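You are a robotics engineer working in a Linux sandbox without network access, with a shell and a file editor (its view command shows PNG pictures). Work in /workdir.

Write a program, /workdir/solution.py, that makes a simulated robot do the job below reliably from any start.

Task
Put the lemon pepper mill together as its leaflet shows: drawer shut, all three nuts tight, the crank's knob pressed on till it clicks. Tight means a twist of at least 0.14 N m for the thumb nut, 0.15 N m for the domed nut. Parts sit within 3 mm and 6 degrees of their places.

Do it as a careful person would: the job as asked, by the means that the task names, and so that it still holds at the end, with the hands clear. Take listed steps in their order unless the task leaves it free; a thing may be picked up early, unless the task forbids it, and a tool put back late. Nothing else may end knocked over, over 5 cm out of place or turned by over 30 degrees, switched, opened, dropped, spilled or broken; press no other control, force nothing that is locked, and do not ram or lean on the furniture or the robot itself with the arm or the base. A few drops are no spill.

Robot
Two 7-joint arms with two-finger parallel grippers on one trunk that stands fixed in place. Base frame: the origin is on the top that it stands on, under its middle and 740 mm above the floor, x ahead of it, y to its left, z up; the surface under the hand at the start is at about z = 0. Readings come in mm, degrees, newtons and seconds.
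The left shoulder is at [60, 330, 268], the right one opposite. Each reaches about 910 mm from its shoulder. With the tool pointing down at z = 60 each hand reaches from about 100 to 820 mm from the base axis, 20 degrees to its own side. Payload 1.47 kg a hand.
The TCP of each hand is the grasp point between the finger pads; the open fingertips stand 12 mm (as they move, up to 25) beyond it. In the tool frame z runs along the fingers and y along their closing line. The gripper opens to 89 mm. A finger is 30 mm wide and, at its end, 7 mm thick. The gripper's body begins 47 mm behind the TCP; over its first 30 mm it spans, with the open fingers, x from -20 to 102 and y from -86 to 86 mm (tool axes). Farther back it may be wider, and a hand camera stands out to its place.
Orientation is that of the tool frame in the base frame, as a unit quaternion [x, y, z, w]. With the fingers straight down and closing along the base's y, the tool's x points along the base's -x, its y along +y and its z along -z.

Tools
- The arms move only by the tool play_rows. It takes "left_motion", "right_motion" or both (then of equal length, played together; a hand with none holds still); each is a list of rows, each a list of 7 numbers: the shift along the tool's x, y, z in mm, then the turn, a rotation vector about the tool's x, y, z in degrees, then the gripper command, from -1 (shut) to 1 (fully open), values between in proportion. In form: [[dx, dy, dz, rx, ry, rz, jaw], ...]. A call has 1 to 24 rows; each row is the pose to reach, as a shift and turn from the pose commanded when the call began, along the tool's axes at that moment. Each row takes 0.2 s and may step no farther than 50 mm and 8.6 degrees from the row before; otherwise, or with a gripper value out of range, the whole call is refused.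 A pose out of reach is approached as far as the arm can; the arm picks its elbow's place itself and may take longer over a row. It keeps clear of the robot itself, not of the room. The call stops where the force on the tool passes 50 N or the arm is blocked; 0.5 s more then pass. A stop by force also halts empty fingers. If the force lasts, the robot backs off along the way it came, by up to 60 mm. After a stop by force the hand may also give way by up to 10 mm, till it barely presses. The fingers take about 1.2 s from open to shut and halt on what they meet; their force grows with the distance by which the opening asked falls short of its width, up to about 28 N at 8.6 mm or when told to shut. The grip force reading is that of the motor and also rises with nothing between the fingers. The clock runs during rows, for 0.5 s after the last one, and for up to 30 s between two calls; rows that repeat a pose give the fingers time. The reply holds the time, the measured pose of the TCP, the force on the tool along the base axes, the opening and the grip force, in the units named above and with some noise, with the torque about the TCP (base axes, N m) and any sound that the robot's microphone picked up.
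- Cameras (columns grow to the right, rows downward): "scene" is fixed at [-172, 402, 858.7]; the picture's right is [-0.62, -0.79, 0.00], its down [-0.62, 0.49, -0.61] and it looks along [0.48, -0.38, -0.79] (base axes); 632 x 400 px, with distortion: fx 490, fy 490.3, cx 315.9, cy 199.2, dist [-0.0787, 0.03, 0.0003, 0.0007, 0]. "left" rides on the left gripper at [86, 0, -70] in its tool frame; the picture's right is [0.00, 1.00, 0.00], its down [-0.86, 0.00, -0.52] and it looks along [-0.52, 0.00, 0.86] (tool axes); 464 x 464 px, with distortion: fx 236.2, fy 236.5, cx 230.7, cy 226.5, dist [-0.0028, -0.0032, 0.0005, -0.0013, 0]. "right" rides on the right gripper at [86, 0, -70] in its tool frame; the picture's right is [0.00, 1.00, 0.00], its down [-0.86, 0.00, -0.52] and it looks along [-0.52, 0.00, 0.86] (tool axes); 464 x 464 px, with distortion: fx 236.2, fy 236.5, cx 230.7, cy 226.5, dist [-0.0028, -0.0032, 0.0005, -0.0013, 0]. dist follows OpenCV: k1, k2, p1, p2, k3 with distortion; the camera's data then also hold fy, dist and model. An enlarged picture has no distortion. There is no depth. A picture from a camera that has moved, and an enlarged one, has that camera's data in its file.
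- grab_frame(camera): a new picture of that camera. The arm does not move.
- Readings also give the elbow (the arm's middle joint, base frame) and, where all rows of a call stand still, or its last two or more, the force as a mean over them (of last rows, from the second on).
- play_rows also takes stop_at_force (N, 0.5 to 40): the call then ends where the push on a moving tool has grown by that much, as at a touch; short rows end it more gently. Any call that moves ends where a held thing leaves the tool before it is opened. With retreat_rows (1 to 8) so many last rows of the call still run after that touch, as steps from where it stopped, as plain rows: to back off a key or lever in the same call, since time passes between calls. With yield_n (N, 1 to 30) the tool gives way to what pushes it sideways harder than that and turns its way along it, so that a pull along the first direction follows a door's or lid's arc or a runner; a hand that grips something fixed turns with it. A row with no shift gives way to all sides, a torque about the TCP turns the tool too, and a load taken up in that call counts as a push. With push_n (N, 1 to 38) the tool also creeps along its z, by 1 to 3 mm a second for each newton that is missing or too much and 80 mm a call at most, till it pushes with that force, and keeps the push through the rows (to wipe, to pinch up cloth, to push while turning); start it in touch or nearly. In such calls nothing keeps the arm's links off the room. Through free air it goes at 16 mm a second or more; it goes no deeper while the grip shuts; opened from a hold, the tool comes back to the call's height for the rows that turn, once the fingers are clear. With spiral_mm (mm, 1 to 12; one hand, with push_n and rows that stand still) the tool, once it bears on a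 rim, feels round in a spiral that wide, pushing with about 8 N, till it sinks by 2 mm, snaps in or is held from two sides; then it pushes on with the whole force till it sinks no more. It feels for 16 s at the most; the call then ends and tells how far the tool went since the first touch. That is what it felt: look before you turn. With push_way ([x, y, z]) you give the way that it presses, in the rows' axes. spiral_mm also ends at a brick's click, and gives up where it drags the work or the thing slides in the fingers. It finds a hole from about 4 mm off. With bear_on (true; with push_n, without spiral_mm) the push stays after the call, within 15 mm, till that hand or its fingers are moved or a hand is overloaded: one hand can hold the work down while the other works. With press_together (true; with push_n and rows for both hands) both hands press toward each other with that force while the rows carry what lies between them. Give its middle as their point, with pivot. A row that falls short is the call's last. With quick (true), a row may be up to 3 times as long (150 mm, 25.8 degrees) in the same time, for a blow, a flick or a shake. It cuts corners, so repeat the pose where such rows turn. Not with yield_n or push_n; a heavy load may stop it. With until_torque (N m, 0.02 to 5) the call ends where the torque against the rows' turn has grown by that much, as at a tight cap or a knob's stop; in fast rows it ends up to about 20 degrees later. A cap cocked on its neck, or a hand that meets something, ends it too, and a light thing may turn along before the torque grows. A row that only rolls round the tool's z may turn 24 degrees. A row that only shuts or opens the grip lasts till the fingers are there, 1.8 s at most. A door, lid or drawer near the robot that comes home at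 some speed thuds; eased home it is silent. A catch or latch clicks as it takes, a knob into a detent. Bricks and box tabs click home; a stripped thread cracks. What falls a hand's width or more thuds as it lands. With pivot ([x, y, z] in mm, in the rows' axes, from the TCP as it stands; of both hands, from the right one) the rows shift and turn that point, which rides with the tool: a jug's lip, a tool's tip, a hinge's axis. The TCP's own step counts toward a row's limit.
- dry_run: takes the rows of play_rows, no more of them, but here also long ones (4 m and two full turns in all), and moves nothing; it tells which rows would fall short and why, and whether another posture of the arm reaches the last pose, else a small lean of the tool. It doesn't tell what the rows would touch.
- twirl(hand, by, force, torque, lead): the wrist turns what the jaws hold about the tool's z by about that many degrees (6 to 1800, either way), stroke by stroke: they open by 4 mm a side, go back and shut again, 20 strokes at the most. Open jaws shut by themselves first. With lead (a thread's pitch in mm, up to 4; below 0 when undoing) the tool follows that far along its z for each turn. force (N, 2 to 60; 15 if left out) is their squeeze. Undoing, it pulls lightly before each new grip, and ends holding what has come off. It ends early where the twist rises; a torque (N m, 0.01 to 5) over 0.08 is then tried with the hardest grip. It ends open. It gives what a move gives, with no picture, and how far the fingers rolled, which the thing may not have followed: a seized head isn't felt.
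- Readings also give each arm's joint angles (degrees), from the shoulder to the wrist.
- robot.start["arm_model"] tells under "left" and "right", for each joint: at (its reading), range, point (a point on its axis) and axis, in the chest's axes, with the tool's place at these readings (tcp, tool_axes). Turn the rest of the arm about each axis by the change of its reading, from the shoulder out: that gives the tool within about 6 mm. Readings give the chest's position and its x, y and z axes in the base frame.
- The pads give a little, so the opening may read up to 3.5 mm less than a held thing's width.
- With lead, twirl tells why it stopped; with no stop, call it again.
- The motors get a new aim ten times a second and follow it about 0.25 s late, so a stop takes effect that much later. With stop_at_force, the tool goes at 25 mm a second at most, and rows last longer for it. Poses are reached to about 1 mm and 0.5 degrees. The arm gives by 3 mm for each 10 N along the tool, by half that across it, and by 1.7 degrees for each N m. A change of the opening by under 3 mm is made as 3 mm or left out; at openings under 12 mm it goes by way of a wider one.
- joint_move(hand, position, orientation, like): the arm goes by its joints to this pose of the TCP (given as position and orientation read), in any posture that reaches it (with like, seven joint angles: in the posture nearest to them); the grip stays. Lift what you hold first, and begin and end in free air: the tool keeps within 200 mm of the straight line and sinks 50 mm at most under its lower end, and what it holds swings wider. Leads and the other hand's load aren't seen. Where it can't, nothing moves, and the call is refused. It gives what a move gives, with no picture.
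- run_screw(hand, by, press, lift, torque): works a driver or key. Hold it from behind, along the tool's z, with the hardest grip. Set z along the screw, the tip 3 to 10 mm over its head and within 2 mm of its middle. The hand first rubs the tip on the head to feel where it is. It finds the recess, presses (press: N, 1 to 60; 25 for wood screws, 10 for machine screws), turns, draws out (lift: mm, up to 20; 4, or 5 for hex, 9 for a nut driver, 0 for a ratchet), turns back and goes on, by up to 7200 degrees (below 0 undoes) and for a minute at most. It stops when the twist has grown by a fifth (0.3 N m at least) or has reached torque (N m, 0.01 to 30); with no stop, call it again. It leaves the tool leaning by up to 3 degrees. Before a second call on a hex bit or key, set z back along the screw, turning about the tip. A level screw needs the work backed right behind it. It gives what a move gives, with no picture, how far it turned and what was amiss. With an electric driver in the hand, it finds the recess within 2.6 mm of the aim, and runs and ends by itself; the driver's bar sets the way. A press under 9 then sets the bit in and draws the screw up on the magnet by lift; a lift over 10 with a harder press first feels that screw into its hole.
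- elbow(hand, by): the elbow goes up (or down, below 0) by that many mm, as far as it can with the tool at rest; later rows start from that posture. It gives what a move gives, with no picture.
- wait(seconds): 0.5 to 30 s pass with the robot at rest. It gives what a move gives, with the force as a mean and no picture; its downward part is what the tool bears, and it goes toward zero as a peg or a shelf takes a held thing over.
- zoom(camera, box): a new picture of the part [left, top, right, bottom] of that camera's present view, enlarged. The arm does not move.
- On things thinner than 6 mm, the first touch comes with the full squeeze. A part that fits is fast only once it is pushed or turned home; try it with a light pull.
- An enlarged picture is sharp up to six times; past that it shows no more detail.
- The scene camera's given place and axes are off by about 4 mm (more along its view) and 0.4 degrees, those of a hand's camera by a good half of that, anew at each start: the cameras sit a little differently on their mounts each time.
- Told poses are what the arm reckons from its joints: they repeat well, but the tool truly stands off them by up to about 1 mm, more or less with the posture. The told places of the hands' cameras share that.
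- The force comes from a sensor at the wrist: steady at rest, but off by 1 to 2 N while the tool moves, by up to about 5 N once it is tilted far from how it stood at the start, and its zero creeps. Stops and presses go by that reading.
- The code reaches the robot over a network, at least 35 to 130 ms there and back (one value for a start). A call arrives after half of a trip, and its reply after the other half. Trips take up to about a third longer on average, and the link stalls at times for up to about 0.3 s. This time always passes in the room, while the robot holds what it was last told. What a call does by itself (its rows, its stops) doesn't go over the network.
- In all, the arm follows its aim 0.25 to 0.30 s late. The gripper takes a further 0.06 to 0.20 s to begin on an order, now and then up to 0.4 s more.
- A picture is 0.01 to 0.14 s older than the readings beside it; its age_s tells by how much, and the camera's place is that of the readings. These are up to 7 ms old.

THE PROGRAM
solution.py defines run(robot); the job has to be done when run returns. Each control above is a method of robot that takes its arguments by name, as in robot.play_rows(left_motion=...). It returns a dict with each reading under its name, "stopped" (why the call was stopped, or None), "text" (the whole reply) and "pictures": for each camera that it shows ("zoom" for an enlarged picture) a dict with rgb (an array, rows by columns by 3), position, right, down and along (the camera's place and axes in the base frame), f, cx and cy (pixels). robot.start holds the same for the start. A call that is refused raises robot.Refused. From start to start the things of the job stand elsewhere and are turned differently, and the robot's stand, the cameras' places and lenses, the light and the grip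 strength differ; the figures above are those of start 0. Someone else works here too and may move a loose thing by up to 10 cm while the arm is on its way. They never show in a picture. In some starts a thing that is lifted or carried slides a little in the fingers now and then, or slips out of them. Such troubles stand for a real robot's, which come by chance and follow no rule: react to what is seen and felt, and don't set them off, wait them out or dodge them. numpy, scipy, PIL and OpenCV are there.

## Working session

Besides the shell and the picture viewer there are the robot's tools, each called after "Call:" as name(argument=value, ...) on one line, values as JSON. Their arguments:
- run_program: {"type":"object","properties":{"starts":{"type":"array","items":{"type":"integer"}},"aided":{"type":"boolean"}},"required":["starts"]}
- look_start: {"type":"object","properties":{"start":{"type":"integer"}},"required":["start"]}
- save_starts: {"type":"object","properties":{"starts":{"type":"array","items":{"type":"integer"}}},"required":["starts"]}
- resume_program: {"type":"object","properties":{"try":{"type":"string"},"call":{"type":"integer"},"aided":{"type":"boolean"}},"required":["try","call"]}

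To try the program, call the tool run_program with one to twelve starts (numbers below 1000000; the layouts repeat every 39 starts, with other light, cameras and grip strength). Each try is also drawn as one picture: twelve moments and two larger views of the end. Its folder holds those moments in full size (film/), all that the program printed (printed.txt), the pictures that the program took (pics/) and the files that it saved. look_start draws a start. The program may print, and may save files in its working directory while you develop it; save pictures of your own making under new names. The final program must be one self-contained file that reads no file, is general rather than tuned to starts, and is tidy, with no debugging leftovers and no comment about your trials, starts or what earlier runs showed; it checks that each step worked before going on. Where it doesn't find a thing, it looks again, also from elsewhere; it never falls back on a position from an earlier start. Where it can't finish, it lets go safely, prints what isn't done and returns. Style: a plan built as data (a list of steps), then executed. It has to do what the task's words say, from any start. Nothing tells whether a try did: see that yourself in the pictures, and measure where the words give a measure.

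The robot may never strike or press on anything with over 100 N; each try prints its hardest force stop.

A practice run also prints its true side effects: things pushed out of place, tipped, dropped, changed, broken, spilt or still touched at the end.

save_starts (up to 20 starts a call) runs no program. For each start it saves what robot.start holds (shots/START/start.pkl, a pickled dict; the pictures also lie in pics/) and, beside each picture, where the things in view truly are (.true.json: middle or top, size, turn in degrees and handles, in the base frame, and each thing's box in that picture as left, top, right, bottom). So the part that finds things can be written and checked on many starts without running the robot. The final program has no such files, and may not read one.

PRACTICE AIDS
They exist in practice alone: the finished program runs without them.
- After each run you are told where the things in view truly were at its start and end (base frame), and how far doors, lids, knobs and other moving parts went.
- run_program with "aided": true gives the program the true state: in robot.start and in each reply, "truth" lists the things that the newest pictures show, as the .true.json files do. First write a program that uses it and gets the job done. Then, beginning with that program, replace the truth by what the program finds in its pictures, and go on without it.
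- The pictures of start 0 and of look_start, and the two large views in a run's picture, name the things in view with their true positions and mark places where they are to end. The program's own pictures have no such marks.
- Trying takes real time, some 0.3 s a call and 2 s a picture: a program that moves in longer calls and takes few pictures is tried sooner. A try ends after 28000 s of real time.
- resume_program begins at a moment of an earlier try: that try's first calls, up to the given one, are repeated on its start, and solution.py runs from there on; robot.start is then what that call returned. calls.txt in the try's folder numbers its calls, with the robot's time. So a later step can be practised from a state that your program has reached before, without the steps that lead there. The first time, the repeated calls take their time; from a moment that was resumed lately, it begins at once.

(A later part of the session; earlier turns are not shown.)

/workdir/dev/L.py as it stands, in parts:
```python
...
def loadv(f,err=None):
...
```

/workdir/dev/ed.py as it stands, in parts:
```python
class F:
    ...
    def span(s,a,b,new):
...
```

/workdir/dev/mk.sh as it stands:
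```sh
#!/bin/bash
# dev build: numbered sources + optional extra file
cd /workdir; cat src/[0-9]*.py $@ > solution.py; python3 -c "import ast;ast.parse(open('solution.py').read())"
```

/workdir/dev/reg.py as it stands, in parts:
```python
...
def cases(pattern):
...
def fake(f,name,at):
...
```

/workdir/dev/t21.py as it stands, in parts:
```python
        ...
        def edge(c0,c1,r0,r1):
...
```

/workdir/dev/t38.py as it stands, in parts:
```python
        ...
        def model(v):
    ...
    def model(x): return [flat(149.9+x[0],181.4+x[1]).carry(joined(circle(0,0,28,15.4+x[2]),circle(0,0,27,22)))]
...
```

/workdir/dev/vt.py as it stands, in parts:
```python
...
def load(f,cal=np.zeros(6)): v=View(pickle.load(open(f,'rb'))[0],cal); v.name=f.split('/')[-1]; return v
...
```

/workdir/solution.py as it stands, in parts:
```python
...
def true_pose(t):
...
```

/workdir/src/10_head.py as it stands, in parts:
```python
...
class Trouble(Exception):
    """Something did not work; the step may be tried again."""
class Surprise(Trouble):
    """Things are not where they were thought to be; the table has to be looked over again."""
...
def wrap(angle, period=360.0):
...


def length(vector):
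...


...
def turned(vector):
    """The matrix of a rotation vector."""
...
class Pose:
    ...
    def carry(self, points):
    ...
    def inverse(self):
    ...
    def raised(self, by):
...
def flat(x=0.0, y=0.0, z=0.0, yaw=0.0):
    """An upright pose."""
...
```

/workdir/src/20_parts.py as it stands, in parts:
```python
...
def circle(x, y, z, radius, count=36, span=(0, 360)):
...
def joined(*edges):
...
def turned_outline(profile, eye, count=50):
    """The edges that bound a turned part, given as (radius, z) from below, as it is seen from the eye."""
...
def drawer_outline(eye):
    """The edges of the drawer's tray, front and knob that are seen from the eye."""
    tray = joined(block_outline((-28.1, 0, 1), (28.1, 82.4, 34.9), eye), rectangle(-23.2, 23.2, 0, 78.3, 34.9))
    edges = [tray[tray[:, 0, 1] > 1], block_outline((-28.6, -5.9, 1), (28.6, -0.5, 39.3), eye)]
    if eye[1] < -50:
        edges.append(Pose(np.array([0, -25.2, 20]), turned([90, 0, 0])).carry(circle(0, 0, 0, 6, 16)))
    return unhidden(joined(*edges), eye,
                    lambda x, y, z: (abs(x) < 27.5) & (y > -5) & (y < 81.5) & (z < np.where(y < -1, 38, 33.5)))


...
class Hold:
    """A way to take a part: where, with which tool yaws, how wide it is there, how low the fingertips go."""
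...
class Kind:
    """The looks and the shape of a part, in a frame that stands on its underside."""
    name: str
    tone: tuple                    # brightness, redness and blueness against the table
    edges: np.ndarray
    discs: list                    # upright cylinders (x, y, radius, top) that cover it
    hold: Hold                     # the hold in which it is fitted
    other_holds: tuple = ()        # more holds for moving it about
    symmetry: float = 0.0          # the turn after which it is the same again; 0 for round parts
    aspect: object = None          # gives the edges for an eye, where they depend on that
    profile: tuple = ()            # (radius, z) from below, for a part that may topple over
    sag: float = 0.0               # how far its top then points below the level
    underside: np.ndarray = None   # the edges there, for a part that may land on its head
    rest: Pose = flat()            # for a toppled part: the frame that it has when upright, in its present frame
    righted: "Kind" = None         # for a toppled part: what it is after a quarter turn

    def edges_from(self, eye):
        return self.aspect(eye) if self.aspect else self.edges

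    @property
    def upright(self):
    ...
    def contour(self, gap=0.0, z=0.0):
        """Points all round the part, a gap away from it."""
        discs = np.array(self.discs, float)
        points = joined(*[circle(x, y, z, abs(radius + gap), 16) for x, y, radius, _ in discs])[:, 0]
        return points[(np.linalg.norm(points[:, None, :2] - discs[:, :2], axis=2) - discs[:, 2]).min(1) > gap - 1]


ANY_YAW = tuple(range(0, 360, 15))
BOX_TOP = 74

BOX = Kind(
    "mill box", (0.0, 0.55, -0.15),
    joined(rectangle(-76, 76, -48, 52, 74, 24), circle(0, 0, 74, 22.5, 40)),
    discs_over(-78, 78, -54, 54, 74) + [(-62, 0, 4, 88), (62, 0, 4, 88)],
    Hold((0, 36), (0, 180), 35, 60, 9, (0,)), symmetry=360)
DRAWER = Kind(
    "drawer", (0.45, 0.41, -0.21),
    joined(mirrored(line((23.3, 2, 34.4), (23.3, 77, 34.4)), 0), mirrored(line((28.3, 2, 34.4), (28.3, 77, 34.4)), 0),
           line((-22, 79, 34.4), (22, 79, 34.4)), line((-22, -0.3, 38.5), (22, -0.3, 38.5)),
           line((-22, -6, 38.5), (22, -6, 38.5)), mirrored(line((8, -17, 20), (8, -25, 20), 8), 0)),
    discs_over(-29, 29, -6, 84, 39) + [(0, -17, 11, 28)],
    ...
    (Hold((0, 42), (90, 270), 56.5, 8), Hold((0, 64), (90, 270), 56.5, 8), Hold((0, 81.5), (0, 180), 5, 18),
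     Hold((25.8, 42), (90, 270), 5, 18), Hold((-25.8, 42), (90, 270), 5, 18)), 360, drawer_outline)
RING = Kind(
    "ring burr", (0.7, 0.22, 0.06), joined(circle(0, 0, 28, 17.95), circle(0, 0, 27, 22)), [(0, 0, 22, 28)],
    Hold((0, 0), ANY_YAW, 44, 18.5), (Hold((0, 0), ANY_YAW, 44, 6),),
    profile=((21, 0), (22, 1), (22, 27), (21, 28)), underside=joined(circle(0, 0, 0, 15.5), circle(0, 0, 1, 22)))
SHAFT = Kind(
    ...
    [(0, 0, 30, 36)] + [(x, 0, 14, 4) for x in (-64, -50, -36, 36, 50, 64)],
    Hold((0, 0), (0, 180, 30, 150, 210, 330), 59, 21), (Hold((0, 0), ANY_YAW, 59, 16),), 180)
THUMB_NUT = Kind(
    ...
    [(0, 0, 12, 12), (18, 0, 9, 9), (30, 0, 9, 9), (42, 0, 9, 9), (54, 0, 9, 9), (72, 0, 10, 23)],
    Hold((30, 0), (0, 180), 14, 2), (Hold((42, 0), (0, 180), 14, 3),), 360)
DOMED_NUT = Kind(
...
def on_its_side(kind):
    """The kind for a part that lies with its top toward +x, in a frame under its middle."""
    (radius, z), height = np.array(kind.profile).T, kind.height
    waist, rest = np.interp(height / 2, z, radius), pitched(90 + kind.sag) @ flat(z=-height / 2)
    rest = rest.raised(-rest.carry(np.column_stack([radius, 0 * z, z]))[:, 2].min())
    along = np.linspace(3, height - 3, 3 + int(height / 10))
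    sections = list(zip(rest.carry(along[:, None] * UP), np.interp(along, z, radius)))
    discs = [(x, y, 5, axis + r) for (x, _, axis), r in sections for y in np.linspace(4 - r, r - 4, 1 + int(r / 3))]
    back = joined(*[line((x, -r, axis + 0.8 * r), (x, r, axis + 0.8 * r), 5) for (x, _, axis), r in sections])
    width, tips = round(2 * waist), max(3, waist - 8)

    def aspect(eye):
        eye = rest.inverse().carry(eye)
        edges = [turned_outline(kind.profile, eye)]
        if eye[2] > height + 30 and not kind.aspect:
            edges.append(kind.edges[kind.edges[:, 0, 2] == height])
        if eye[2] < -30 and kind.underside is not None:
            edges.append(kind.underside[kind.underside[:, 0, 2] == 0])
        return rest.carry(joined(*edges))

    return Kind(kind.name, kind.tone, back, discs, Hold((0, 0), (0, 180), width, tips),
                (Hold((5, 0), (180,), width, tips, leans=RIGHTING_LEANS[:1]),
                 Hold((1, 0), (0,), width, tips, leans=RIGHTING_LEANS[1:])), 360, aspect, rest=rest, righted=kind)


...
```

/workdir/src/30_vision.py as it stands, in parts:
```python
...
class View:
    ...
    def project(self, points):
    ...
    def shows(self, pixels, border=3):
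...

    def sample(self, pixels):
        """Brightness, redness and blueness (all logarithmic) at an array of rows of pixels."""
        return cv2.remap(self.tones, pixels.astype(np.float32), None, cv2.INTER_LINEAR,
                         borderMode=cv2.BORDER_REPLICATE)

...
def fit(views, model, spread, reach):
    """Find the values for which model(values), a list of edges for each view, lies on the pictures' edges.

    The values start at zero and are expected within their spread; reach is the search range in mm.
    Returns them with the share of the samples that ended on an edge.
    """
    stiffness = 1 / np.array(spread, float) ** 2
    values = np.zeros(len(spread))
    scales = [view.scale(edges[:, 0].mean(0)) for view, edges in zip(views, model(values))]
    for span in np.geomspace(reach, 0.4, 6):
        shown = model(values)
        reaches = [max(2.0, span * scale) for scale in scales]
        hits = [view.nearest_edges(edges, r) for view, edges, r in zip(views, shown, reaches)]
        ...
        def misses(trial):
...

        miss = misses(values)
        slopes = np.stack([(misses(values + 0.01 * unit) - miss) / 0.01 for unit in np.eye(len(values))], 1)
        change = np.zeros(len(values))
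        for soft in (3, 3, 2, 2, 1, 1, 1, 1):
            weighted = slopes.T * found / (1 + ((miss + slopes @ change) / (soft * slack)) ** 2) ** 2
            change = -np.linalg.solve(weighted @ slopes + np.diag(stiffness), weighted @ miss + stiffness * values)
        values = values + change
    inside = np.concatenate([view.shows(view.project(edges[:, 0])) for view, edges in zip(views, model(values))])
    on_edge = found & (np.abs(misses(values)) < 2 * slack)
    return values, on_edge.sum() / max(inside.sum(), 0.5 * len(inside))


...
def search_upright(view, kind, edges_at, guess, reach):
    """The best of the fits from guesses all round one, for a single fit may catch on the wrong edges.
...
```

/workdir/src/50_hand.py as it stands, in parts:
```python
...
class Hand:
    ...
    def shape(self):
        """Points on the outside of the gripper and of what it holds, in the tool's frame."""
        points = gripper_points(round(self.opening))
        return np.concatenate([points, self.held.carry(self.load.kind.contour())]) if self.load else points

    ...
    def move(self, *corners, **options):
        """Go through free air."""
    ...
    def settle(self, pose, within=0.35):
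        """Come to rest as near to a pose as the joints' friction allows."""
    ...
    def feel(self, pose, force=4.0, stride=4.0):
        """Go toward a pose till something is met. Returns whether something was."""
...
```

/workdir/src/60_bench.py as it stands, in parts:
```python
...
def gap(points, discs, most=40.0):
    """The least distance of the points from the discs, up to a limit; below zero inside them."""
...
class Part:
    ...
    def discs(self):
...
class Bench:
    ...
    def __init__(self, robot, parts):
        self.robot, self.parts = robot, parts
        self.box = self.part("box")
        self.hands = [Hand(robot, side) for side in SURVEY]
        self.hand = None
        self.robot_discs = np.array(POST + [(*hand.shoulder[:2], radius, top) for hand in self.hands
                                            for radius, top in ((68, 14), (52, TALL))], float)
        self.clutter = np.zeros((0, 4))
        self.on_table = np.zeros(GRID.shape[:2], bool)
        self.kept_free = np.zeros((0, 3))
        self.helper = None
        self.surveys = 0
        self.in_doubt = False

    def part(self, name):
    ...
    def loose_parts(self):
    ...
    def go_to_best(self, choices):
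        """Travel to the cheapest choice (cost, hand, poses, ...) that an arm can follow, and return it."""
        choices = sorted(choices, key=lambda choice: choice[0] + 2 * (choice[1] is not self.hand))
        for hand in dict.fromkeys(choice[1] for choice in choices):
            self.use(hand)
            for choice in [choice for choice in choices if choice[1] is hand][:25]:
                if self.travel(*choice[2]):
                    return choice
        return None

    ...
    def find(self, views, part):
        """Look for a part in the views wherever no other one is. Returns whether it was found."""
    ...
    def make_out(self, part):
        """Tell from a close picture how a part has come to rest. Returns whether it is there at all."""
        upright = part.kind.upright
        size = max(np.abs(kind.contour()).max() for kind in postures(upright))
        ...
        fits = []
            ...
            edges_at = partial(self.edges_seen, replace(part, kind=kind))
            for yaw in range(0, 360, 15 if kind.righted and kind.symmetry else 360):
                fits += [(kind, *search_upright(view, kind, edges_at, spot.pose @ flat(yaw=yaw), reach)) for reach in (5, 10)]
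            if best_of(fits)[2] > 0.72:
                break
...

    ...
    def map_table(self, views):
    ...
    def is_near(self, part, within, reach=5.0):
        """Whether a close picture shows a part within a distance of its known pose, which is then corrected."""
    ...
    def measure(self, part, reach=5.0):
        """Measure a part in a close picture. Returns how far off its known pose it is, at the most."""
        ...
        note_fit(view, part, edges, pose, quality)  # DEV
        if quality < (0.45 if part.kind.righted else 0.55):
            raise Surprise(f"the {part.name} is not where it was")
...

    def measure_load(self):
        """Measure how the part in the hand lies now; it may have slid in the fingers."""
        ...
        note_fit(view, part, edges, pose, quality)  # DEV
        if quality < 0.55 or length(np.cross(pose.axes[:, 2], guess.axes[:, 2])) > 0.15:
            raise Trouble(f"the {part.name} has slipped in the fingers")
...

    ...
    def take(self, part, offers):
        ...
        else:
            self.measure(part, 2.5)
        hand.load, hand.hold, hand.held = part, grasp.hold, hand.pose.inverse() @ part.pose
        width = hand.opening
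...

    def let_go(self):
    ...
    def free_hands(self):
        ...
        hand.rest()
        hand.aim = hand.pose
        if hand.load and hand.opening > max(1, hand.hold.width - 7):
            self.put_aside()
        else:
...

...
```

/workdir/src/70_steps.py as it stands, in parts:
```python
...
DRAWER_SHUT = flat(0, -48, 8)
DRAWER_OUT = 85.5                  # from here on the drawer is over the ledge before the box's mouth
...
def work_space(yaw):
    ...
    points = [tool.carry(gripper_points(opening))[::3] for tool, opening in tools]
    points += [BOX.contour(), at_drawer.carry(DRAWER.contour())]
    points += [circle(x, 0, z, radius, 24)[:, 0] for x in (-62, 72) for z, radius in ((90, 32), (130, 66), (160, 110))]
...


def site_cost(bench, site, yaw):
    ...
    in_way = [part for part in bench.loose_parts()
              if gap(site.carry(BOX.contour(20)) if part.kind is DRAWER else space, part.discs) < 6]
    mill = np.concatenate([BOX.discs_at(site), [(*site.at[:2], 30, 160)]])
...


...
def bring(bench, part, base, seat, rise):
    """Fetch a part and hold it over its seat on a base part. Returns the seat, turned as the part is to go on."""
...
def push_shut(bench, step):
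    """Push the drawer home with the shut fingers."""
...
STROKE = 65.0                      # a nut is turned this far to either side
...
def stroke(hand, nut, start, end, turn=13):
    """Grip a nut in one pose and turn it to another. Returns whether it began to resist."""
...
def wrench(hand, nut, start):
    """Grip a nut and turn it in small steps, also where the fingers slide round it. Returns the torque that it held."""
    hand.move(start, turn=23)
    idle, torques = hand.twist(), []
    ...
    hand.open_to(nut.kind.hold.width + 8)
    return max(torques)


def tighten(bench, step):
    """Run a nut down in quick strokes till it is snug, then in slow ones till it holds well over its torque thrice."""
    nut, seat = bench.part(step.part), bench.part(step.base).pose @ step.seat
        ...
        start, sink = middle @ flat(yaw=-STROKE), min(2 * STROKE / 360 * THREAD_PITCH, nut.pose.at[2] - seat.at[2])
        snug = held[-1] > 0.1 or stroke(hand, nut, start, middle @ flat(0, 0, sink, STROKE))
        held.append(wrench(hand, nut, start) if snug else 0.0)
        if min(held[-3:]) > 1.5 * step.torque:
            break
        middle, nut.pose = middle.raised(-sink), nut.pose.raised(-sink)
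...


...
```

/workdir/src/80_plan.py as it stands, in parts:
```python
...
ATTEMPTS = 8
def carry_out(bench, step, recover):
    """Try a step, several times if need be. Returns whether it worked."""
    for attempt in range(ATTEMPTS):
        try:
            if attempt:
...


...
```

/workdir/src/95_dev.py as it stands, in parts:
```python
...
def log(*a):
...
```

```bash
cd /workdir; cp -r src old/src_2040; cat dev/reg.py; cat > /tmp/e1.py <<'EOF'
import sys; sys.path.insert(0,'dev'); from ed import F
with F('20') as f:
    f.rep('''    if eye[1] < -50:
        edges.append(Pose(np.array([0, -25.2, 20]), turned([90, 0, 0])).carry(circle(0, 0, 0, 6, 16)))
''','''    knob = Pose(np.array([0, -17, 20]), turned([90, 0, 0]))
    edges.append(knob.carry(turned_outline(((6.5, 0), (7.5, 1), (7.5, 7), (6, 8.2)), knob.inverse().carry(eye), 12)))
''')
    f.rep('''    aspect: object = None          # gives the edges for an eye, where they depend on that
''','''    aspect: object = None          # gives the edges for an eye, where they depend on that
    clarity: float = 0.55          # the least share of its edges that a picture of it shows
''')
    f.rep('''        return points[(np.linalg.norm(points[:, None, :2] - discs[:, :2], axis=2) - discs[:, 2]).min(1) > gap - 1]
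''','''        return points[(np.linalg.norm(points[:, None, :2] - discs[:, :2], axis=2) - discs[:, 2]).min(1) > gap - 1]

    def footprint(self, gap=0.0):
        """Points all round the part and all over its underside."""
        return joined(self.contour(gap), np.array(self.discs)[:, :3] * [1, 1, 0])
''')
    f.rep('''    Hold((0, 36), (0, 180), 35, 60, 9, (0,)), symmetry=360)''','''    Hold((0, 36), (0, 180), 35, 60, 9, (0,)), symmetry=360, clarity=0.5)''')
    f.rep('''360, drawer_outline)''','''360, drawer_outline, 0.38)''')
    f.rep('''(Hold((0, 0), ANY_YAW, 44, 6),),
''','''(Hold((0, 0), ANY_YAW, 44, 6),), clarity=0.42,
''')
    f.rep('''(Hold((0, 0), ANY_YAW, 59, 16),), 180)''','''(Hold((0, 0), ANY_YAW, 59, 16),), 180, clarity=0.5)''')
    f.rep('''(Hold((42, 0), (0, 180), 14, 3),), 360)''','''(Hold((42, 0), (0, 180), 14, 3),), 360, clarity=0.45)''')
    f.rep('''360, aspect, rest=rest, righted=kind)''','''360, aspect, 0.45, rest=rest, righted=kind)''')
with F('30') as f:
    f.rep('''    def sample(self, pixels):
''','''    def glares(self, pixels):
        """Which of the pixels are too bright to show an edge."""
        columns, rows = np.clip(pixels.astype(int), 0, np.array(self.rgb.shape[1::-1]) - 1).T
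        return self.rgb[rows, columns].min(1) > 235

    def sample(self, pixels):
''')
    f.rep('''    inside = np.concatenate([view.shows(view.project(edges[:, 0])) for view, edges in zip(views, model(values))])
    on_edge = found & (np.abs(misses(values)) < 2 * slack)
    return values, on_edge.sum() / max(inside.sum(), 0.5 * len(inside))
''','''    spots = [(view, view.project(edges[:, 0])) for view, edges in zip(views, model(values))]
    visible = np.concatenate([view.shows(pixels) & ~view.glares(pixels) for view, pixels in spots])
    on_edge = found & (np.abs(misses(values)) < 2 * slack)
    return values, on_edge.sum() / max((visible | on_edge).sum(), 0.6 * len(visible))
''')
    f.rep("Returns them with the share of the samples that ended on an edge.","Returns them with the share of the visible samples that ended on an edge.")
with F('50') as f:
    f.rep("self.held.carry(self.load.kind.contour())","self.held.carry(self.load.kind.footprint())")
with F('60') as f:
    f.rep('''        self.surveys = 0
''','''        self.mishaps = []          # the hands and their poses at the troubles of the present step
        self.surveys = 0
''')
    f.rep('''        choices = sorted(choices, key=lambda choice: choice[0] + 2 * (choice[1] is not self.hand))
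''','''        def whole_cost(choice):
            cost, hand, poses = choice[:3]
            return cost + 2 * (hand is not self.hand) + 2.5 * sum(
                hand is unlucky and length(pose.at - poses[0].at) < 70 and abs(wrap(pose.yaw - poses[0].yaw)) < 40
                for unlucky, pose in self.mishaps)

        choices = sorted(choices, key=whole_cost)
''')
    f.rep('''            for yaw in range(0, 360, 15 if kind.righted and kind.symmetry else 360):
                fits += [(kind, *search_upright(view, kind, edges_at, spot.pose @ flat(yaw=yaw), reach)) for reach in (5, 10)]
''','''            middle = flat(*kind.contour().mean(0))
            for yaw in range(0, 360, (15 if kind.righted else 180) if kind.symmetry == 360 else 360):
                guess = spot.pose @ middle @ flat(yaw=yaw) @ middle.inverse()
                fits += [(kind, *search_upright(view, kind, edges_at, guess, reach)) for reach in (5, 10)]
''')
    f.rep("if quality < (0.45 if part.kind.righted else 0.55):","if quality < part.kind.clarity:")
    f.rep("if quality < 0.55 or length(np.cross","if quality < part.kind.clarity or length(np.cross")
    f.rep('''            self.measure(part, 2.5)
''','''            self.is_near(part, 6, 2.5)
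''')
    f.rep('''        hand.aim = hand.pose
        if hand.load and''','''        hand.aim = hand.pose
        self.mishaps.append((hand, hand.pose))
        if hand.load and''')
with F('70') as f:
    f.rep("points += [BOX.contour(), at_drawer.carry(DRAWER.contour())]","points += [BOX.footprint(), at_drawer.carry(DRAWER.footprint())]")
    f.rep("gap(site.carry(BOX.contour(20)) if","gap(site.carry(BOX.footprint(20)) if")
    f.rep('''Returns the torque that it held."""''','''

    Returns the torque that it held on each of the two pairs of flats that the fingers came by.
    """''')
    f.rep("also where the fingers slide round it. \n","also where the fingers slide round it.\n")
    f.rep("    return max(torques)\n","    return [max(torques[:7]), max(torques[7:])]\n")
    f.rep("till it holds well over its torque thrice.","till it keeps holding more than its torque.")
    f.rep('''        snug = held[-1] > 0.1 or stroke(hand, nut, start, middle @ flat(0, 0, sink, STROKE))
        held.append(wrench(hand, nut, start) if snug else 0.0)
        if min(held[-3:]) > 1.5 * step.torque:
''','''        snug = max(held[-2:]) > 0.1 or stroke(hand, nut, start, middle @ flat(0, 0, sink, STROKE))
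        held += wrench(hand, nut, start) if snug else [0.0, 0.0]
        if min(held[-4:]) > 1.35 * step.torque:
''')
with F('80') as f:
    f.rep('''    for attempt in range(ATTEMPTS):
''','''    bench.mishaps.clear()
    for attempt in range(ATTEMPTS):
''')
EOF
python3 /tmp/e1.py; dev/mk.sh; grep -n "slide_in" runs/048_start[1-3]/trace.txt | sed -E 's/ j \[.*\]//; s/  +/ /g; s/runs.048_start//; s/.trace.txt:[0-9]+//' | cut -c1-200 | head -50
```

```text
exec(open('/workdir/dev/B.py').read())
import time
def cases(pattern):
    for tr in sorted(glob.glob('/workdir/runs/%s/trace.txt'%pattern)):
        pic=None
        for l in open(tr):
            if l.startswith('PIC'): pic=l.split()[1]
            elif l.startswith('## fit') and pic and ('_measure' in pic or '_sight' in pic) and 'crank' not in pic:
                name=l[7:l.index(' [')]; at=np.array(re.search(r'\[([^]]*)\]',l).group(1).split(),float)
                f=os.path.dirname(tr)+'/'+pic+'.pkl'
                if os.path.exists(f) and name in PARTS: yield f,name,at
class FH(Hand):
    def __init__(s,v): s.pose=v.tool; s.opening=v.d['opening']; s.load=None; s.v=v
    def look_at(s,*a): return s.v
def fake(f,name,at):
    v=loadv(f); b=Bench.__new__(Bench); b.hand=FH(v); b.box=None
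    T=[t for t in v.d['truth'] or [] if t['name'] in KINDS]
    b.parts=[Part(t['name'],KINDS[t['name']],true_pose(t)) for t in T]
    c=[(p,t) for p,t in zip(b.parts,T) if p.kind is PARTS[name]]
    if not c: return None
    p,t=min(c,key=lambda c:length(c[0].pose.at-at))
    if t['tilt']>1 or length(p.pose.at-at)>8: return None
    return b,p,v
1:t: 238.8 l rest<measure<bring<slide_in [305.4 123.6 223.4] yaw 155.9 F [ 0.5 -0.4 -0.7] T [0.05 0.11 0. ] w 56.4 
1:t: 240.8 l follow<move<bring<slide_in [257.6 145.2 147.8] yaw 155.9 F [ 0.3 -0.5 -0.4] T [0.07 0.06 0.01] w 56.4 
1:t: 241.8 l rest<measure_load<bring<slide_in [257.6 145.3 147.8] yaw 155.9 F [ 0.6 -0.5 -0.6] T [0.06 0.1 0.01] w 56.4 
1:t: 247.6 l follow<feel<slide_in<carry_out [257.6 147.1 52.8] yaw 155.3 F [ 0.6 -0.3 -0.2] T [0.04 0.12 0.01] w 56.4 
1:t: 248.8 l follow<feel<slide_in<carry_out [256.9 147.3 40.7] yaw 155.2 F [ 0.5 -0.4 -0.4] T [0.06 0.1 0.01] w 56.4 
1:t: 249.7 l follow<move<settle<slide_in [266.8 143.4 40.3] yaw 155.3 F [ 0.4 -0.4 -0.6] T [0.04 0.08 0.01] w 56.4 
1:t: 250.7 l follow<move<settle<slide_in [266.9 143. 41.3] yaw 155.2 F [ 0.9 -0.5 -0.8] T [0.07 0.15 0.02] w 56.4 
1:t: 251.8 l follow<move<settle<slide_in [266.8 143.1 41. ] yaw 155.2 F [ 0.9 -0.5 -0.8] T [0.07 0.15 0.01] w 56.4 
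1:t: 252.9 l follow<move<settle<slide_in [266.8 143.1 40.8] yaw 155.2 F [ 0.9 -0.5 -0.8] T [0.06 0.15 0.01] w 56.4 
1:t: 253.9 l follow<move<settle<slide_in [266.6 142.9 40.2] yaw 155.8 F [ 0.6 -0.3 -0.7] T [0.04 0.11 0.01] w 56.4 
1:t: 254.9 l follow<move<settle<slide_in [266.4 142.9 40.4] yaw 155.8 F [ 0.3 -0.1 -0.5] T [0.01 0.07 0.01] w 56.4 
1:t: 257.1 l follow<feel<slide_in<carry_out [266. 143.5 37.7] yaw 155.5 F [ 0.7 -0.4 -0.3] T [0.04 0.09 0. ] w 56.4 stopped in row 8 (left hand): the force on the tool changed by as much as was asked;
1:t: 257.9 l follow<move<settle<slide_in [266.3 142.3 38.7] yaw 155.5 F [ 0.5 -0.2 -0.6] T [0.04 0.09 0.01] w 56.4 
1:t: 258.9 l follow<move<settle<slide_in [267.3 143. 38.8] yaw 155.5 F [ 0.9 -0.4 -0.3] T [0.06 0.16 0.01] w 56.4 
1:t: 259.9 l follow<move<settle<slide_in [266.5 142.9 38.2] yaw 155.5 F [ 0.5 -0.4 -0.9] T [0.06 0.1 0.01] w 56.4 
1:t: 263.7 l follow<feel<slide_in<carry_out [273.2 140.1 37.9] yaw 155.4 F [-0.3 -1. -0.6] T [ 0.03 0.1 -0.04] w 56.4 
1:t: 265.5 l follow<feel<slide_in<carry_out [280.3 137. 37.8] yaw 155.5 F [ 0.5 -0.4 -0.5] T [0.04 0.08 0.01] w 56.4 stopped in row 6 (left hand): the force on the tool changed by as much as was asked
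1:t: 267.5 l follow<move<slide_in<carry_out [257.1 147.7 39.5] yaw 155.5 F [ 0.7 -0.7 -0.6] T [0.1 0.12 0. ] w 56.4 
1:t: 559.1 l rest<measure<bring<slide_in [306.3 124.1 223.9] yaw 155.4 F [ 0.7 -0.4 -0.7] T [0.04 0.11 0.01] w 56.4 
1:t: 561.0 l follow<move<bring<slide_in [260. 146.3 148.3] yaw 155.4 F [ 0.9 -0.5 -0.7] T [0.06 0.15 0.02] w 56.4 
1:t: 562.1 l rest<measure_load<bring<slide_in [260.2 146.2 148.6] yaw 155.4 F [ 0.7 -0.4 -0.8] T [0.06 0.12 0.02] w 56.4 
1:t: 567.9 l follow<feel<slide_in<carry_out [258.8 146.3 54.1] yaw 155.3 F [ 1. -0.5 -0.7] T [0.07 0.15 0.01] w 56.4 
1:t: 569.1 l follow<feel<slide_in<carry_out [258.2 146.7 42.9] yaw 155.4 F [ 1. -0.5 -0.7] T [0.06 0.16 0.02] w 56.4 
1:t: 570.0 l follow<move<settle<slide_in [267.3 142.2 42.5] yaw 155.4 F [ 0.9 -0.4 -0.5] T [0.05 0.14 0.01] w 56.4 
1:t: 571.0 l follow<move<settle<slide_in [267.5 142.3 43.5] yaw 155.4 F [ 0.8 -0.4 -0.8] T [0.05 0.12 0.01] w 56.4 
1:t: 573.4 l follow<feel<slide_in<carry_out [267.5 142.1 39.6] yaw 155.4 F [ 1. -0.2 -0.1] T [0.01 0.15 0.01] w 56.4 stopped in row 9 (left hand): the force on the tool changed by as much as was asked
1:t: 574.2 l follow<move<settle<slide_in [267.2 143.1 40.6] yaw 155.4 F [ 1. -0.5 -0.9] T [0.07 0.14 0.01] w 56.4 
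1:t: 575.2 l follow<move<settle<slide_in [267.3 142.9 40.3] yaw 155.4 F [ 1.1 -0.7 -0.5] T [0.11 0.18 0.01] w 56.4 
1:t: 579.3 l follow<feel<slide_in<carry_out [274.7 139.2 40.4] yaw 155.4 F [ 0.8 -0.2 -0.9] T [0.03 0.12 0.02] w 56.4 
1:t: 583.9 l follow<feel<slide_in<carry_out [309.9 123.2 40.4] yaw 155.4 F [ 0.8 -0.3 -0.8] T [0.04 0.12 0.01] w 56.4 
1:t: 585.1 l open_to<let_go<slide_in<carry_out [309.8 123.2 40.4] yaw 155.4 F [ 0.8 -0.4 -0.4] T [0.05 0.13 0.01] w 68.3 
1:t: 586.7 l follow<move<let_go<slide_in [307.2 124. 87.6] yaw 155.4 F [ 1. -0.5 -0.1] T [0.06 0.15 0.01] w 68.3 
2:t: 221.8 r rest<measure<bring<slide_in [296.5 -9.2 224.2] yaw -151.5 F [-0.1 0.1 -0.6] T [-0.02 -0.02 0.01] w 56.2 
2:t: 223.7 r follow<move<bring<slide_in [251.7 -33.4 148.8] yaw -151.5 F [-0.2 0. -0.5] T [-0.01 -0.01 0. ] w 56.2 
2:t: 224.8 r rest<measure_load<bring<slide_in [251.8 -33.3 148.6] yaw -151.5 F [-0.2 0.1 -0.5] T [-0.02 -0.01 0. ] w 56.2 
2:t: 230.6 r follow<feel<slide_in<carry_out [251.3 -33.4 52.7] yaw -151.5 F [-0.1 0.2 -0.5] T [-0.03 0. 0. ] w 56.2 
2:t: 231.8 r follow<feel<slide_in<carry_out [251. -33.6 40.6] yaw -151.5 F [ 0. 0.2 -0.5] T [-0.04 -0.01 -0.01] w 56.2 
2:t: 232.6 r follow<move<settle<slide_in [257.2 -30.6 40.2] yaw -151.4 F [-6. -1.8 1.9] T [-0.01 0.06 0.01] w 56.2 
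2:t: 233.6 r follow<move<settle<slide_in [260.1 -29.2 40.3] yaw -151.4 F [-5.4 -3. 2. ] T [-0.07 0.02 -0.05] w 56.2 
2:t: 234.6 r follow<move<settle<slide_in [260.6 -29.2 40.6] yaw -151.4 F [-5. -2.3 1. ] T [-0.08 0.08 -0.02] w 56.2 
2:t: 235.6 r follow<move<settle<slide_in [260.5 -29.1 40.6] yaw -151.5 F [-3.1 -2.3 0.3] T [-0.1 0.06 -0.02] w 56.2 
2:t: 236.5 r follow<move<settle<slide_in [260.4 -28.9 40.8] yaw -151.5 F [-3.1 -2.4 0.1] T [-0.11 0.07 -0.02] w 56.2 
2:t: 237.5 r follow<move<settle<slide_in [260.6 -28.8 41. ] yaw -151.5 F [-2.4 -1.7 0.5] T [-0.09 0.02 -0.02] w 56.2 
2:t: 238.9 r follow<feel<slide_in<carry_out [260.4 -28.7 40.5] yaw -151.5 F [-2.5 -2. 1.2] T [-0.08 -0.02 -0.02] w 56.2 stopped in row 4 (right hand): the force on the tool changed by as much as was a
2:t: 239.7 r follow<move<settle<slide_in [260.4 -29.1 40.3] yaw -151.4 F [-2.9 -0.5 -1. ] T [-0.08 0.12 0.03] w 56.2 
2:t: 240.7 r follow<move<settle<slide_in [260.6 -28.9 42.5] yaw -151.5 F [-1.1 -0.6 1.4] T [-0.03 -0.09 -0.05] w 56.2 
2:t: 241.7 r follow<move<settle<slide_in [260.5 -29.2 41.2] yaw -151.5 F [ 0. 0.3 -0.6] T [-0.05 0. 0. ] w 56.2 
2:t: 242.7 r follow<move<settle<slide_in [260.6 -29.4 42. ] yaw -151.5 F [ 0.1 0.1 -0.6] T [-0.02 0.02 0.01] w 56.2 
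2:t: 243.7 r follow<move<settle<slide_in [260.4 -29.7 41.6] yaw -151.5 F [ 0. 0.1 -0.6] T [-0.03 0.01 0.01] w 56.2 
2:t: 244.7 r follow<move<settle<slide_in [260.1 -29.8 40.9] yaw -151.5 F [ 0.2 0.2 -0.5] T [-0.04 0.03 0. ] w 56.2 
```

```bash
cd /workdir; cat > /tmp/e2.py <<'EOF'
import sys; sys.path.insert(0,'dev'); from ed import F
with F('70') as f:
    f.span('def slide_in(','def push_shut(','''def lay_on_ledge(bench):
    """Lower the drawer in the hand till its back lies on the ledge before the box's mouth. Returns its height then."""
    hand, ledge = bench.hand, bench.box.pose @ DRAWER_SHUT @ flat(0, -DRAWER_OUT)
    for attempt in range(3):
        if attempt:
            hand.move(ledge @ flat(0, -10, 15) @ hand.held.inverse(), stride=4)
            bench.measure_load(has_slid=True)
        if hand.feel(ledge @ flat(0, -10, 9) @ hand.held.inverse()):
            raise Surprise("something is in the way before the box")
        hand.settle(ledge @ flat(0, 0, 9) @ hand.held.inverse())
        if not hand.feel(ledge @ flat(0, 0, -5) @ hand.held.inverse(), 3, 0.5):
            hand.move(ledge @ flat(0, -10, 0) @ hand.held.inverse(), stride=4)
            raise Trouble("the drawer has missed the ledge")
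        height = (hand.pose @ hand.held).at[2] - ledge.at[2]
        log('ledge', height)  # DEV
        if height < 1.5:
            break
    return height


def slide_in(bench, step):
    """Slide the drawer in as far as the fingers can go, giving way to what pushes it aside."""
    part = bench.part(step.part)
    bring(bench, part, bench.box, DRAWER_SHUT @ flat(0, -DRAWER_OUT - 10), 110)
    hand, track = bench.hand, (bench.box.pose @ DRAWER_SHUT).raised(lay_on_ledge(bench) + 0.9)
    hand.settle(track @ flat(0, -DRAWER_OUT) @ hand.held.inverse())
    idle = hand.force
    for out in (79.5, 75.5, 69, 58, 47, DRAWER_LEFT):
        hand.feel(track @ flat(0, -out) @ hand.held.inverse(), 12, 0.7 if out > 70 else 1.5)
        push = (hand.force - idle) @ track.axes
        log('slide', out, push, hand.stopped)  # DEV
        if push[1] < -4 and out > DRAWER_LEFT:
            hand.move(track @ flat(0, -DRAWER_OUT - 10) @ hand.held.inverse(), stride=4)
            raise Trouble("the drawer does not go into the box's mouth")
        track = track @ flat(*push * [0.15, 0, 0.25])
    part.pose, part.fitted = hand.pose @ hand.held, True
    bench.let_go()


''')
    f.rep('''DRAWER_OUT = 85.5                  # from here on the drawer is over the ledge before the box's mouth
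''','''DRAWER_OUT = 85.5                  # from here on the drawer is over the ledge before the box's mouth
DRAWER_LEFT = 39.0                 # how far it still stands out when the fingers let go
''')
with F('60') as f:
    f.rep("def measure_load(self):","def measure_load(self, has_slid=False):")
    f.rep("if slid[1] > quality + 0.12 or","if has_slid or slid[1] > quality + 0.12 or")
EOF
python3 /tmp/e2.py; dev/mk.sh; (time python3 dev/t31.py all 0 '04[0-8]*') 2>&1 | cut -c1-420; python3 dev/t31.py drawer 0 '0[34]*' | cut -c1-500
```

```text
ring burr 47 bad 0 med 0.57 q [0.53 0.77 0.91] 0.11s []
mill box 59 bad 0 med 0.47 q [0.92 0.96 0.99] 0.19s []
burr shaft 46 bad 1 med 0.56 q [0.58 0.91 0.97] 0.33s ['2.6 10.5 0.67 041_start154/v037_measure']
crank 58 bad 0 med 0.63 q [0.69 0.72 0.86] 0.22s []
domed nut 45 bad 0 med 0.74 q [0.74 0.81 0.86] 0.14s []
hopper 61 bad 0 med 0.45 q [0.77 0.83 0.89] 0.29s []
thumb nut 44 bad 0 med 0.47 q [0.93 0.96 1.  ] 0.11s []
drawer 56 bad 1 med 0.93 q [0.49 0.65 0.8 ] 0.28s ['2.1 0.5 0.67 048_start4/v167_measure_load']
crank knob 10 bad 0 med 0.50 q [0.76 0.8  0.94] 0.11s []
setting collar 8 bad 0 med 0.42 q [0.86 0.88 0.94] 0.11s []

real	1m32.212s
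user	1m29.300s
sys	0m2.403s
drawer 105 bad 0 med 0.97 q [0.49 0.66 0.8 ] 0.30s []
```

```bash
cd /workdir; grep -c "lay_on_ledge\|mishaps\|clarity" solution.py; cat > dev/t40.py <<'EOF'
exec(open('/workdir/dev/reg.py').read())
def note_fit(*a): pass
def log(*a): pass
R_=[]
C=[c for c in cases('04*') if c[1]=='drawer' and c[2][2]<3]
for f in glob.glob('/workdir/runs/048_start[34]/v*_make_out.pkl'):
    v=loadv(f); T=[t for t in v.d['truth'] if t['name']=='mill drawer']
    if T: C.append((f,'drawer',true_pose(T[0]).at))
for c in C:
    r=fake(*c)
    if not r: continue
    b,p,v=r
    if v.d['opening']<65: continue
    m=flat(*DRAWER.contour().mean(0))
    q=[max(search_upright(v,DRAWER,partial(b.edges_seen,p),p.pose@m@flat(yaw=y)@m.inverse(),reach)[1] for reach in (5,10)) for y in (0,180)]
    R_.append('%s %.2f/%.2f'%(v.name[-13:],*q))
print(R_)
EOF
python3 dev/t40.py
```

```text
13
['/v023_measure 0.80/0.59', '/v025_measure 0.85/0.58', '/v026_measure 0.82/0.45', '/v030_measure 0.80/0.51', '/v031_measure 0.78/0.47', '/v049_measure 0.79/0.48', '/v067_measure 0.78/0.48', '/v026_measure 0.85/0.46', '/v030_measure 0.88/0.54', '/v031_measure 0.88/0.55', '/v035_measure 0.85/0.45', '/v036_measure 0.89/0.54', '/v040_measure 0.77/0.48', '/v041_measure 0.91/0.55', '/v045_measure 0.91/0.54', '/v064_measure 0.81/0.48', '/v068_measure 0.81/0.46', '/v084_measure 0.83/0.58', '/v088_measure 0.90/0.61', '/v104_measure 0.84/0.62', '/v108_measure 0.83/0.60', '/v124_measure 0.89/0.61', '/v128_measure 0.84/0.59', '/v144_measure 0.83/0.61', '/v148_measure 0.86/0.58', '/v164_measure 0.92/0.60', '/v168_measure 0.84/0.60', 'v060_make_out 0.88/0.68', 'v042_make_out 0.85/0.61', 'v041_make_out 0.85/0.51']
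```

```bash
cd /workdir; cat > /tmp/e3.py <<'EOF'
import sys; sys.path.insert(0,'dev'); from ed import F
with F('60') as f:
    f.rep('''        lost = [part for part in sorted(self.loose_parts(), key=lambda part: part.handled)
                if not self.find(views, part) or part.handled]
        self.map_table(views)
        for part in lost:
''','''        unclear = [part for part in sorted(self.loose_parts(), key=lambda part: part.handled)
                   if not self.find(views, part) or part.handled or part.kind is DRAWER]    # its two ends look alike
        self.map_table(views)
        for part in unclear:
''')
    f.rep("part.handled = quality < 0.58","part.handled = quality < min(0.58, upright.clarity + 0.1)")
EOF
python3 /tmp/e3.py; dev/mk.sh
```

```text
(no output)
```

Call:
run_program(starts=[4,5,6,7], aided=true)

```text
start 4: the program ran to its end; ended at 1405 s after 983 calls; force stops 0; side effects: none; picture: runs/049_start4/film.png
truly, at the start (base frame, mm): mill box middle [364.0, 93.0, 44.0], turned 72.0 degrees; mill drawer middle [78.0, 195.0, 20.0], turned -60.0 degrees; ring burr middle [155.0, 73.0, 14.0], turned -42.0 degrees; burr shaft middle [418.0, 250.0, 46.0], turned -1.0 degrees; copper hopper middle [366.0, 353.0, 18.0], turned 24.0 degrees; setting collar middle [387.0, -39.0, 7.0], turned -1.0 degrees; crank middle [280.0, -44.0, 12.0], turned -162.0 degrees; thumb nut middle [213.0, -293.0, 8.0], turned 67.0 degrees; thumb nut middle [415.0, -163.0, 8.0], turned 78.0 degrees; domed nut middle [220.0, -190.0, 10.0], turned -16.0 degrees; crank knob middle [348.0, -178.0, 17.0], turned -70.0 degrees; leaflet middle [559.0, 50.0, 133.0], turned -90.0 degrees; juice glass middle [300.0, -360.0, 31.0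], turned -90.0 degrees
truly, at the end (base frame, mm): mill box middle [365.0, 93.0, 44.0], turned -78.0 degrees; mill drawer middle [348.0, 90.0, 28.0], turned -78.0 degrees; ring burr middle [365.0, 93.0, 70.0], turned -62.0 degrees; burr shaft middle [365.0, 93.0, 102.0], turned -91.0 degrees; copper hopper middle [365.0, 93.0, 92.0], turned -79.0 degrees; setting collar middle [365.0, 92.0, 117.0], turned 25.0 degrees; crank middle [373.0, 58.0, 137.0], turned -77.0 degrees; thumb nut middle [353.0, 154.0, 86.0], turned 36.0 degrees; thumb nut middle [378.0, 32.0, 86.0], turned 139.0 degrees; domed nut middle [365.0, 93.0, 147.0], turned -167.0 degrees; crank knob middle [381.0, 22.0, 151.0], turned -60.0 degrees; spouted juice bowl middle [338.0, -475.0, 20.0], turned -90.0 degrees; juice glass middle [300.0, -360.0, 31.0], turned -90.0 degrees; juicer base middle [281.0, -625.0, 54.0], turned -90.0 degrees; leaflet middle [559.0, -625.0, 133.0], turned -90.0 degrees; large cone middle [210.0, -410.0, 28.0], turned -90.0 degrees

start 5: the program ran to its end; ended at 1615 s after 1108 calls; force stops 0; side effects: none; picture: runs/049_start5/film.png
truly, at the start (base frame, mm): mill box middle [379.0, 66.0, 44.0], turned -8.0 degrees; mill drawer middle [240.0, 368.0, 20.0], turned -147.0 degrees; ring burr middle [223.0, 104.0, 14.0], turned 42.0 degrees; burr shaft middle [364.0, 261.0, 46.0], turned -179.0 degrees; copper hopper middle [387.0, 394.0, 18.0], turned -76.0 degrees; setting collar middle [105.0, -59.0, 7.0], turned 15.0 degrees; crank middle [208.0, -3.0, 12.0], turned -73.0 degrees; thumb nut middle [428.0, 204.0, 8.0], turned 65.0 degrees; thumb nut middle [395.0, -111.0, 8.0], turned -60.0 degrees; domed nut middle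 [356.0, 170.0, 10.0], turned 32.0 degrees; crank knob middle [303.0, -198.0, 17.0], turned -133.0 degrees; leaflet middle [603.0, 149.0, 133.0], turned -92.0 degrees; juice glass middle [350.0, -260.0, 31.0], turned -90.0 degrees; spouted juice bowl middle [388.0, -375.0, 20.0], turned -90.0 degrees
truly, at the end (base frame, mm): mill box middle [381.0, 65.0, 44.0], turned -8.0 degrees; mill drawer middle [379.0, 47.0, 28.0], turned -8.0 degrees; ring burr middle [380.0, 65.0, 71.0], turned -42.0 degrees; burr shaft middle [381.0, 65.0, 103.0], turned -132.0 degrees; copper hopper middle [381.0, 65.0, 92.0], turned -9.0 degrees; setting collar middle [382.0, 64.0, 117.0], turned 70.0 degrees; crank middle [414.0, 47.0, 135.0], turned -28.0 degrees; thumb nut middle [319.0, 74.0, 86.0], turned -31.0 degrees; thumb nut middle [442.0, 56.0, 86.0], turned -36.0 degrees; domed nut middle [383.0, 63.0, 148.0], turned 107.0 degrees; crank knob middle [447.0, 29.0, 147.0], turned -43.0 degrees; juicer base middle [331.0, -525.0, 54.0], turned -90.0 degrees; spouted juice bowl middle [388.0, -375.0, 20.0], turned -90.0 degrees; leaflet middle [609.0, -525.0, 133.0], turned -90.0 degrees; juice glass middle [350.0, -260.0, 31.0], turned -90.0 degrees; large cone middle [260.0, -310.0, 28.0], turned -90.0 degrees
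Trying to tighten the domed nut: the fingers did not close on the crank as they should.
Trying to press the knob on: the right arm fell short of its pose.
Trying to press the knob on: the right arm fell short of its pose.
Trying to press the knob on: the left arm fell short of its pose.
Trying to press the knob on: the left arm fell short of its pose.
Trying to press the knob on: the left arm fell short of its pose.
Trying to press the knob on: the left arm fell short of its pose.
Trying to press the knob on: the right arm fell short of its pose.
Trying to press the knob on: the knob has not clicked.
Not done: press the knob on; true the crank.

start 6: the program ran to its end; ended at 1585 s after 1117 calls; force stops 0; side effects: none; picture: runs/049_start6/film.png
truly, at the start (base frame, mm): mill box middle [392.0, 175.0, 44.0], turned 93.0 degrees; mill drawer middle [159.0, 448.0, 20.0], turned 132.0 degrees; ring burr middle [312.0, 386.0, 14.0], turned 46.0 degrees; burr shaft middle [329.0, 508.0, 46.0], turned 63.0 degrees; copper hopper middle [567.0, 446.0, 18.0], turned -30.0 degrees; setting collar middle [457.0, 47.0, 7.0], turned 66.0 degrees; crank middle [283.0, 221.0, 12.0], turned 98.0 degrees; thumb nut middle [153.0, 265.0, 8.0], turned 9.0 degrees; thumb nut middle [221.0, -72.0, 8.0], turned 177.0 degrees; domed nut middle [376.0, -93.0, 10.0], turned -94.0 degrees; crank knob middle [361.0, 49.0, 17.0], turned -76.0 degrees; leaflet middle [613.0, 144.0, 133.0], turned -89.0 degrees; juice glass middle [350.0, -210.0, 31.0], turned -90.0 degrees
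truly, at the end (base frame, mm): mill box middle [392.0, 143.0, 44.0], turned 153.0 degrees; mill drawer middle [400.0, 160.0, 28.0], turned 153.0 degrees; ring burr middle [393.0, 143.0, 70.0], turned 5.0 degrees; burr shaft middle [393.0, 143.0, 103.0], turned 50.0 degrees; copper hopper middle [393.0, 143.0, 92.0], turned 153.0 degrees; setting collar middle [392.0, 143.0, 117.0], turned 73.0 degrees; crank middle [360.0, 159.0, 136.0], turned 154.0 degrees; thumb nut middle [337.0, 171.0, 86.0], turned -108.0 degrees; thumb nut middle [447.0, 115.0, 86.0], turned 57.0 degrees; domed nut middle [391.0, 144.0, 147.0], turned -161.0 degrees; crank knob middle [326.0, 175.0, 149.0], turned 19.0 degrees

start 7: the program ran to its end; ended at 1186 s after 822 calls; force stops 0; side effects: none; picture: runs/049_start7/film.png
truly, at the start (base frame, mm): mill box middle [257.0, 496.0, 44.0], turned 107.0 degrees; mill drawer middle [209.0, 708.0, 20.0], turned 125.0 degrees; ring burr middle [73.0, 656.0, 14.0], turned -132.0 degrees; burr shaft middle [452.0, 801.0, 46.0], turned -165.0 degrees; copper hopper middle [393.0, 639.0, 18.0], turned -96.0 degrees; setting collar middle [356.0, 361.0, 7.0], turned -115.0 degrees; crank middle [250.0, 205.0, 12.0], turned 159.0 degrees; thumb nut middle [459.0, 401.0, 8.0], turned -18.0 degrees; thumb nut middle [402.0, 298.0, 8.0], turned 35.0 degrees; domed nut middle [110.0, 435.0, 10.0], turned 170.0 degrees; crank knob middle [400.0, 459.0, 17.0], turned -22.0 degrees; juice glass middle [350.0, 90.0, 31.0], turned -90.0 degrees; spouted juice bowl middle [388.0, -25.0, 20.0], turned -90.0 degrees; large cone middle [260.0, 40.0, 28.0], turned -90.0 degrees; juicer base middle [331.0, -175.0, 54.0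], turned -90.0 degrees; drip coaster middle [240.0, -50.0, 8.0], turned -90.0 degrees
truly, at the end (base frame, mm): mill box middle [316.0, 494.0, 44.0], turned -119.0 degrees; mill drawer middle [300.0, 503.0, 28.0], turned -119.0 degrees; ring burr middle [316.0, 494.0, 70.0], turned 108.0 degrees; burr shaft middle [317.0, 495.0, 102.0], turned -120.0 degrees; copper hopper middle [317.0, 494.0, 92.0], turned -119.0 degrees; setting collar middle [356.0, 361.0, 7.0], turned -115.0 degrees; crank middle [250.0, 205.0, 12.0], turned 159.0 degrees; thumb nut middle [286.0, 440.0, 86.0], turned -146.0 degrees; thumb nut middle [346.0, 548.0, 92.0], turned 127.0 degrees; domed nut middle [110.0, 435.0, 10.0], turned 170.0 degrees; crank knob middle [400.0, 459.0, 17.0], turned -22.0 degrees; leaflet middle [609.0, 500.0, 133.0], turned -90.0 degrees
Trying to set the ring burr in: the left hand was stopped: stopped in row 10 (left hand): the held thing left the tool; the commanded pose is now the measured one.
Trying to set the ring burr in: the left hand was stopped: stopped in row 2 (left hand): the held thing left the tool; the commanded pose is now the measured one.
Trying to set the hopper on: the left hand was stopped: stopped in row 4 (left hand): the held thing left the tool; the commanded pose is now the measured one.
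Trying to tighten the second thumb nut: no hand can turn the second thumb nut.
Trying to tighten the second thumb nut: no hand can turn the second thumb nut.
Trying to tighten the second thumb nut: no hand can turn the second thumb nut.
Trying to tighten the second thumb nut: no hand can turn the second thumb nut.
Trying to tighten the second thumb nut: no hand can turn the second thumb nut.
Trying to tighten the second thumb nut: no hand can turn the second thumb nut.
Trying to tighten the second thumb nut: no hand can turn the second thumb nut.
Trying to tighten the second thumb nut: no hand can turn the second thumb nut.
Not done: tighten the second thumb nut; set the collar on; set the crank on; set the domed nut on; tighten the domed nut; turn the crank along the box; set the knob on; press the knob on; true the crank.
```

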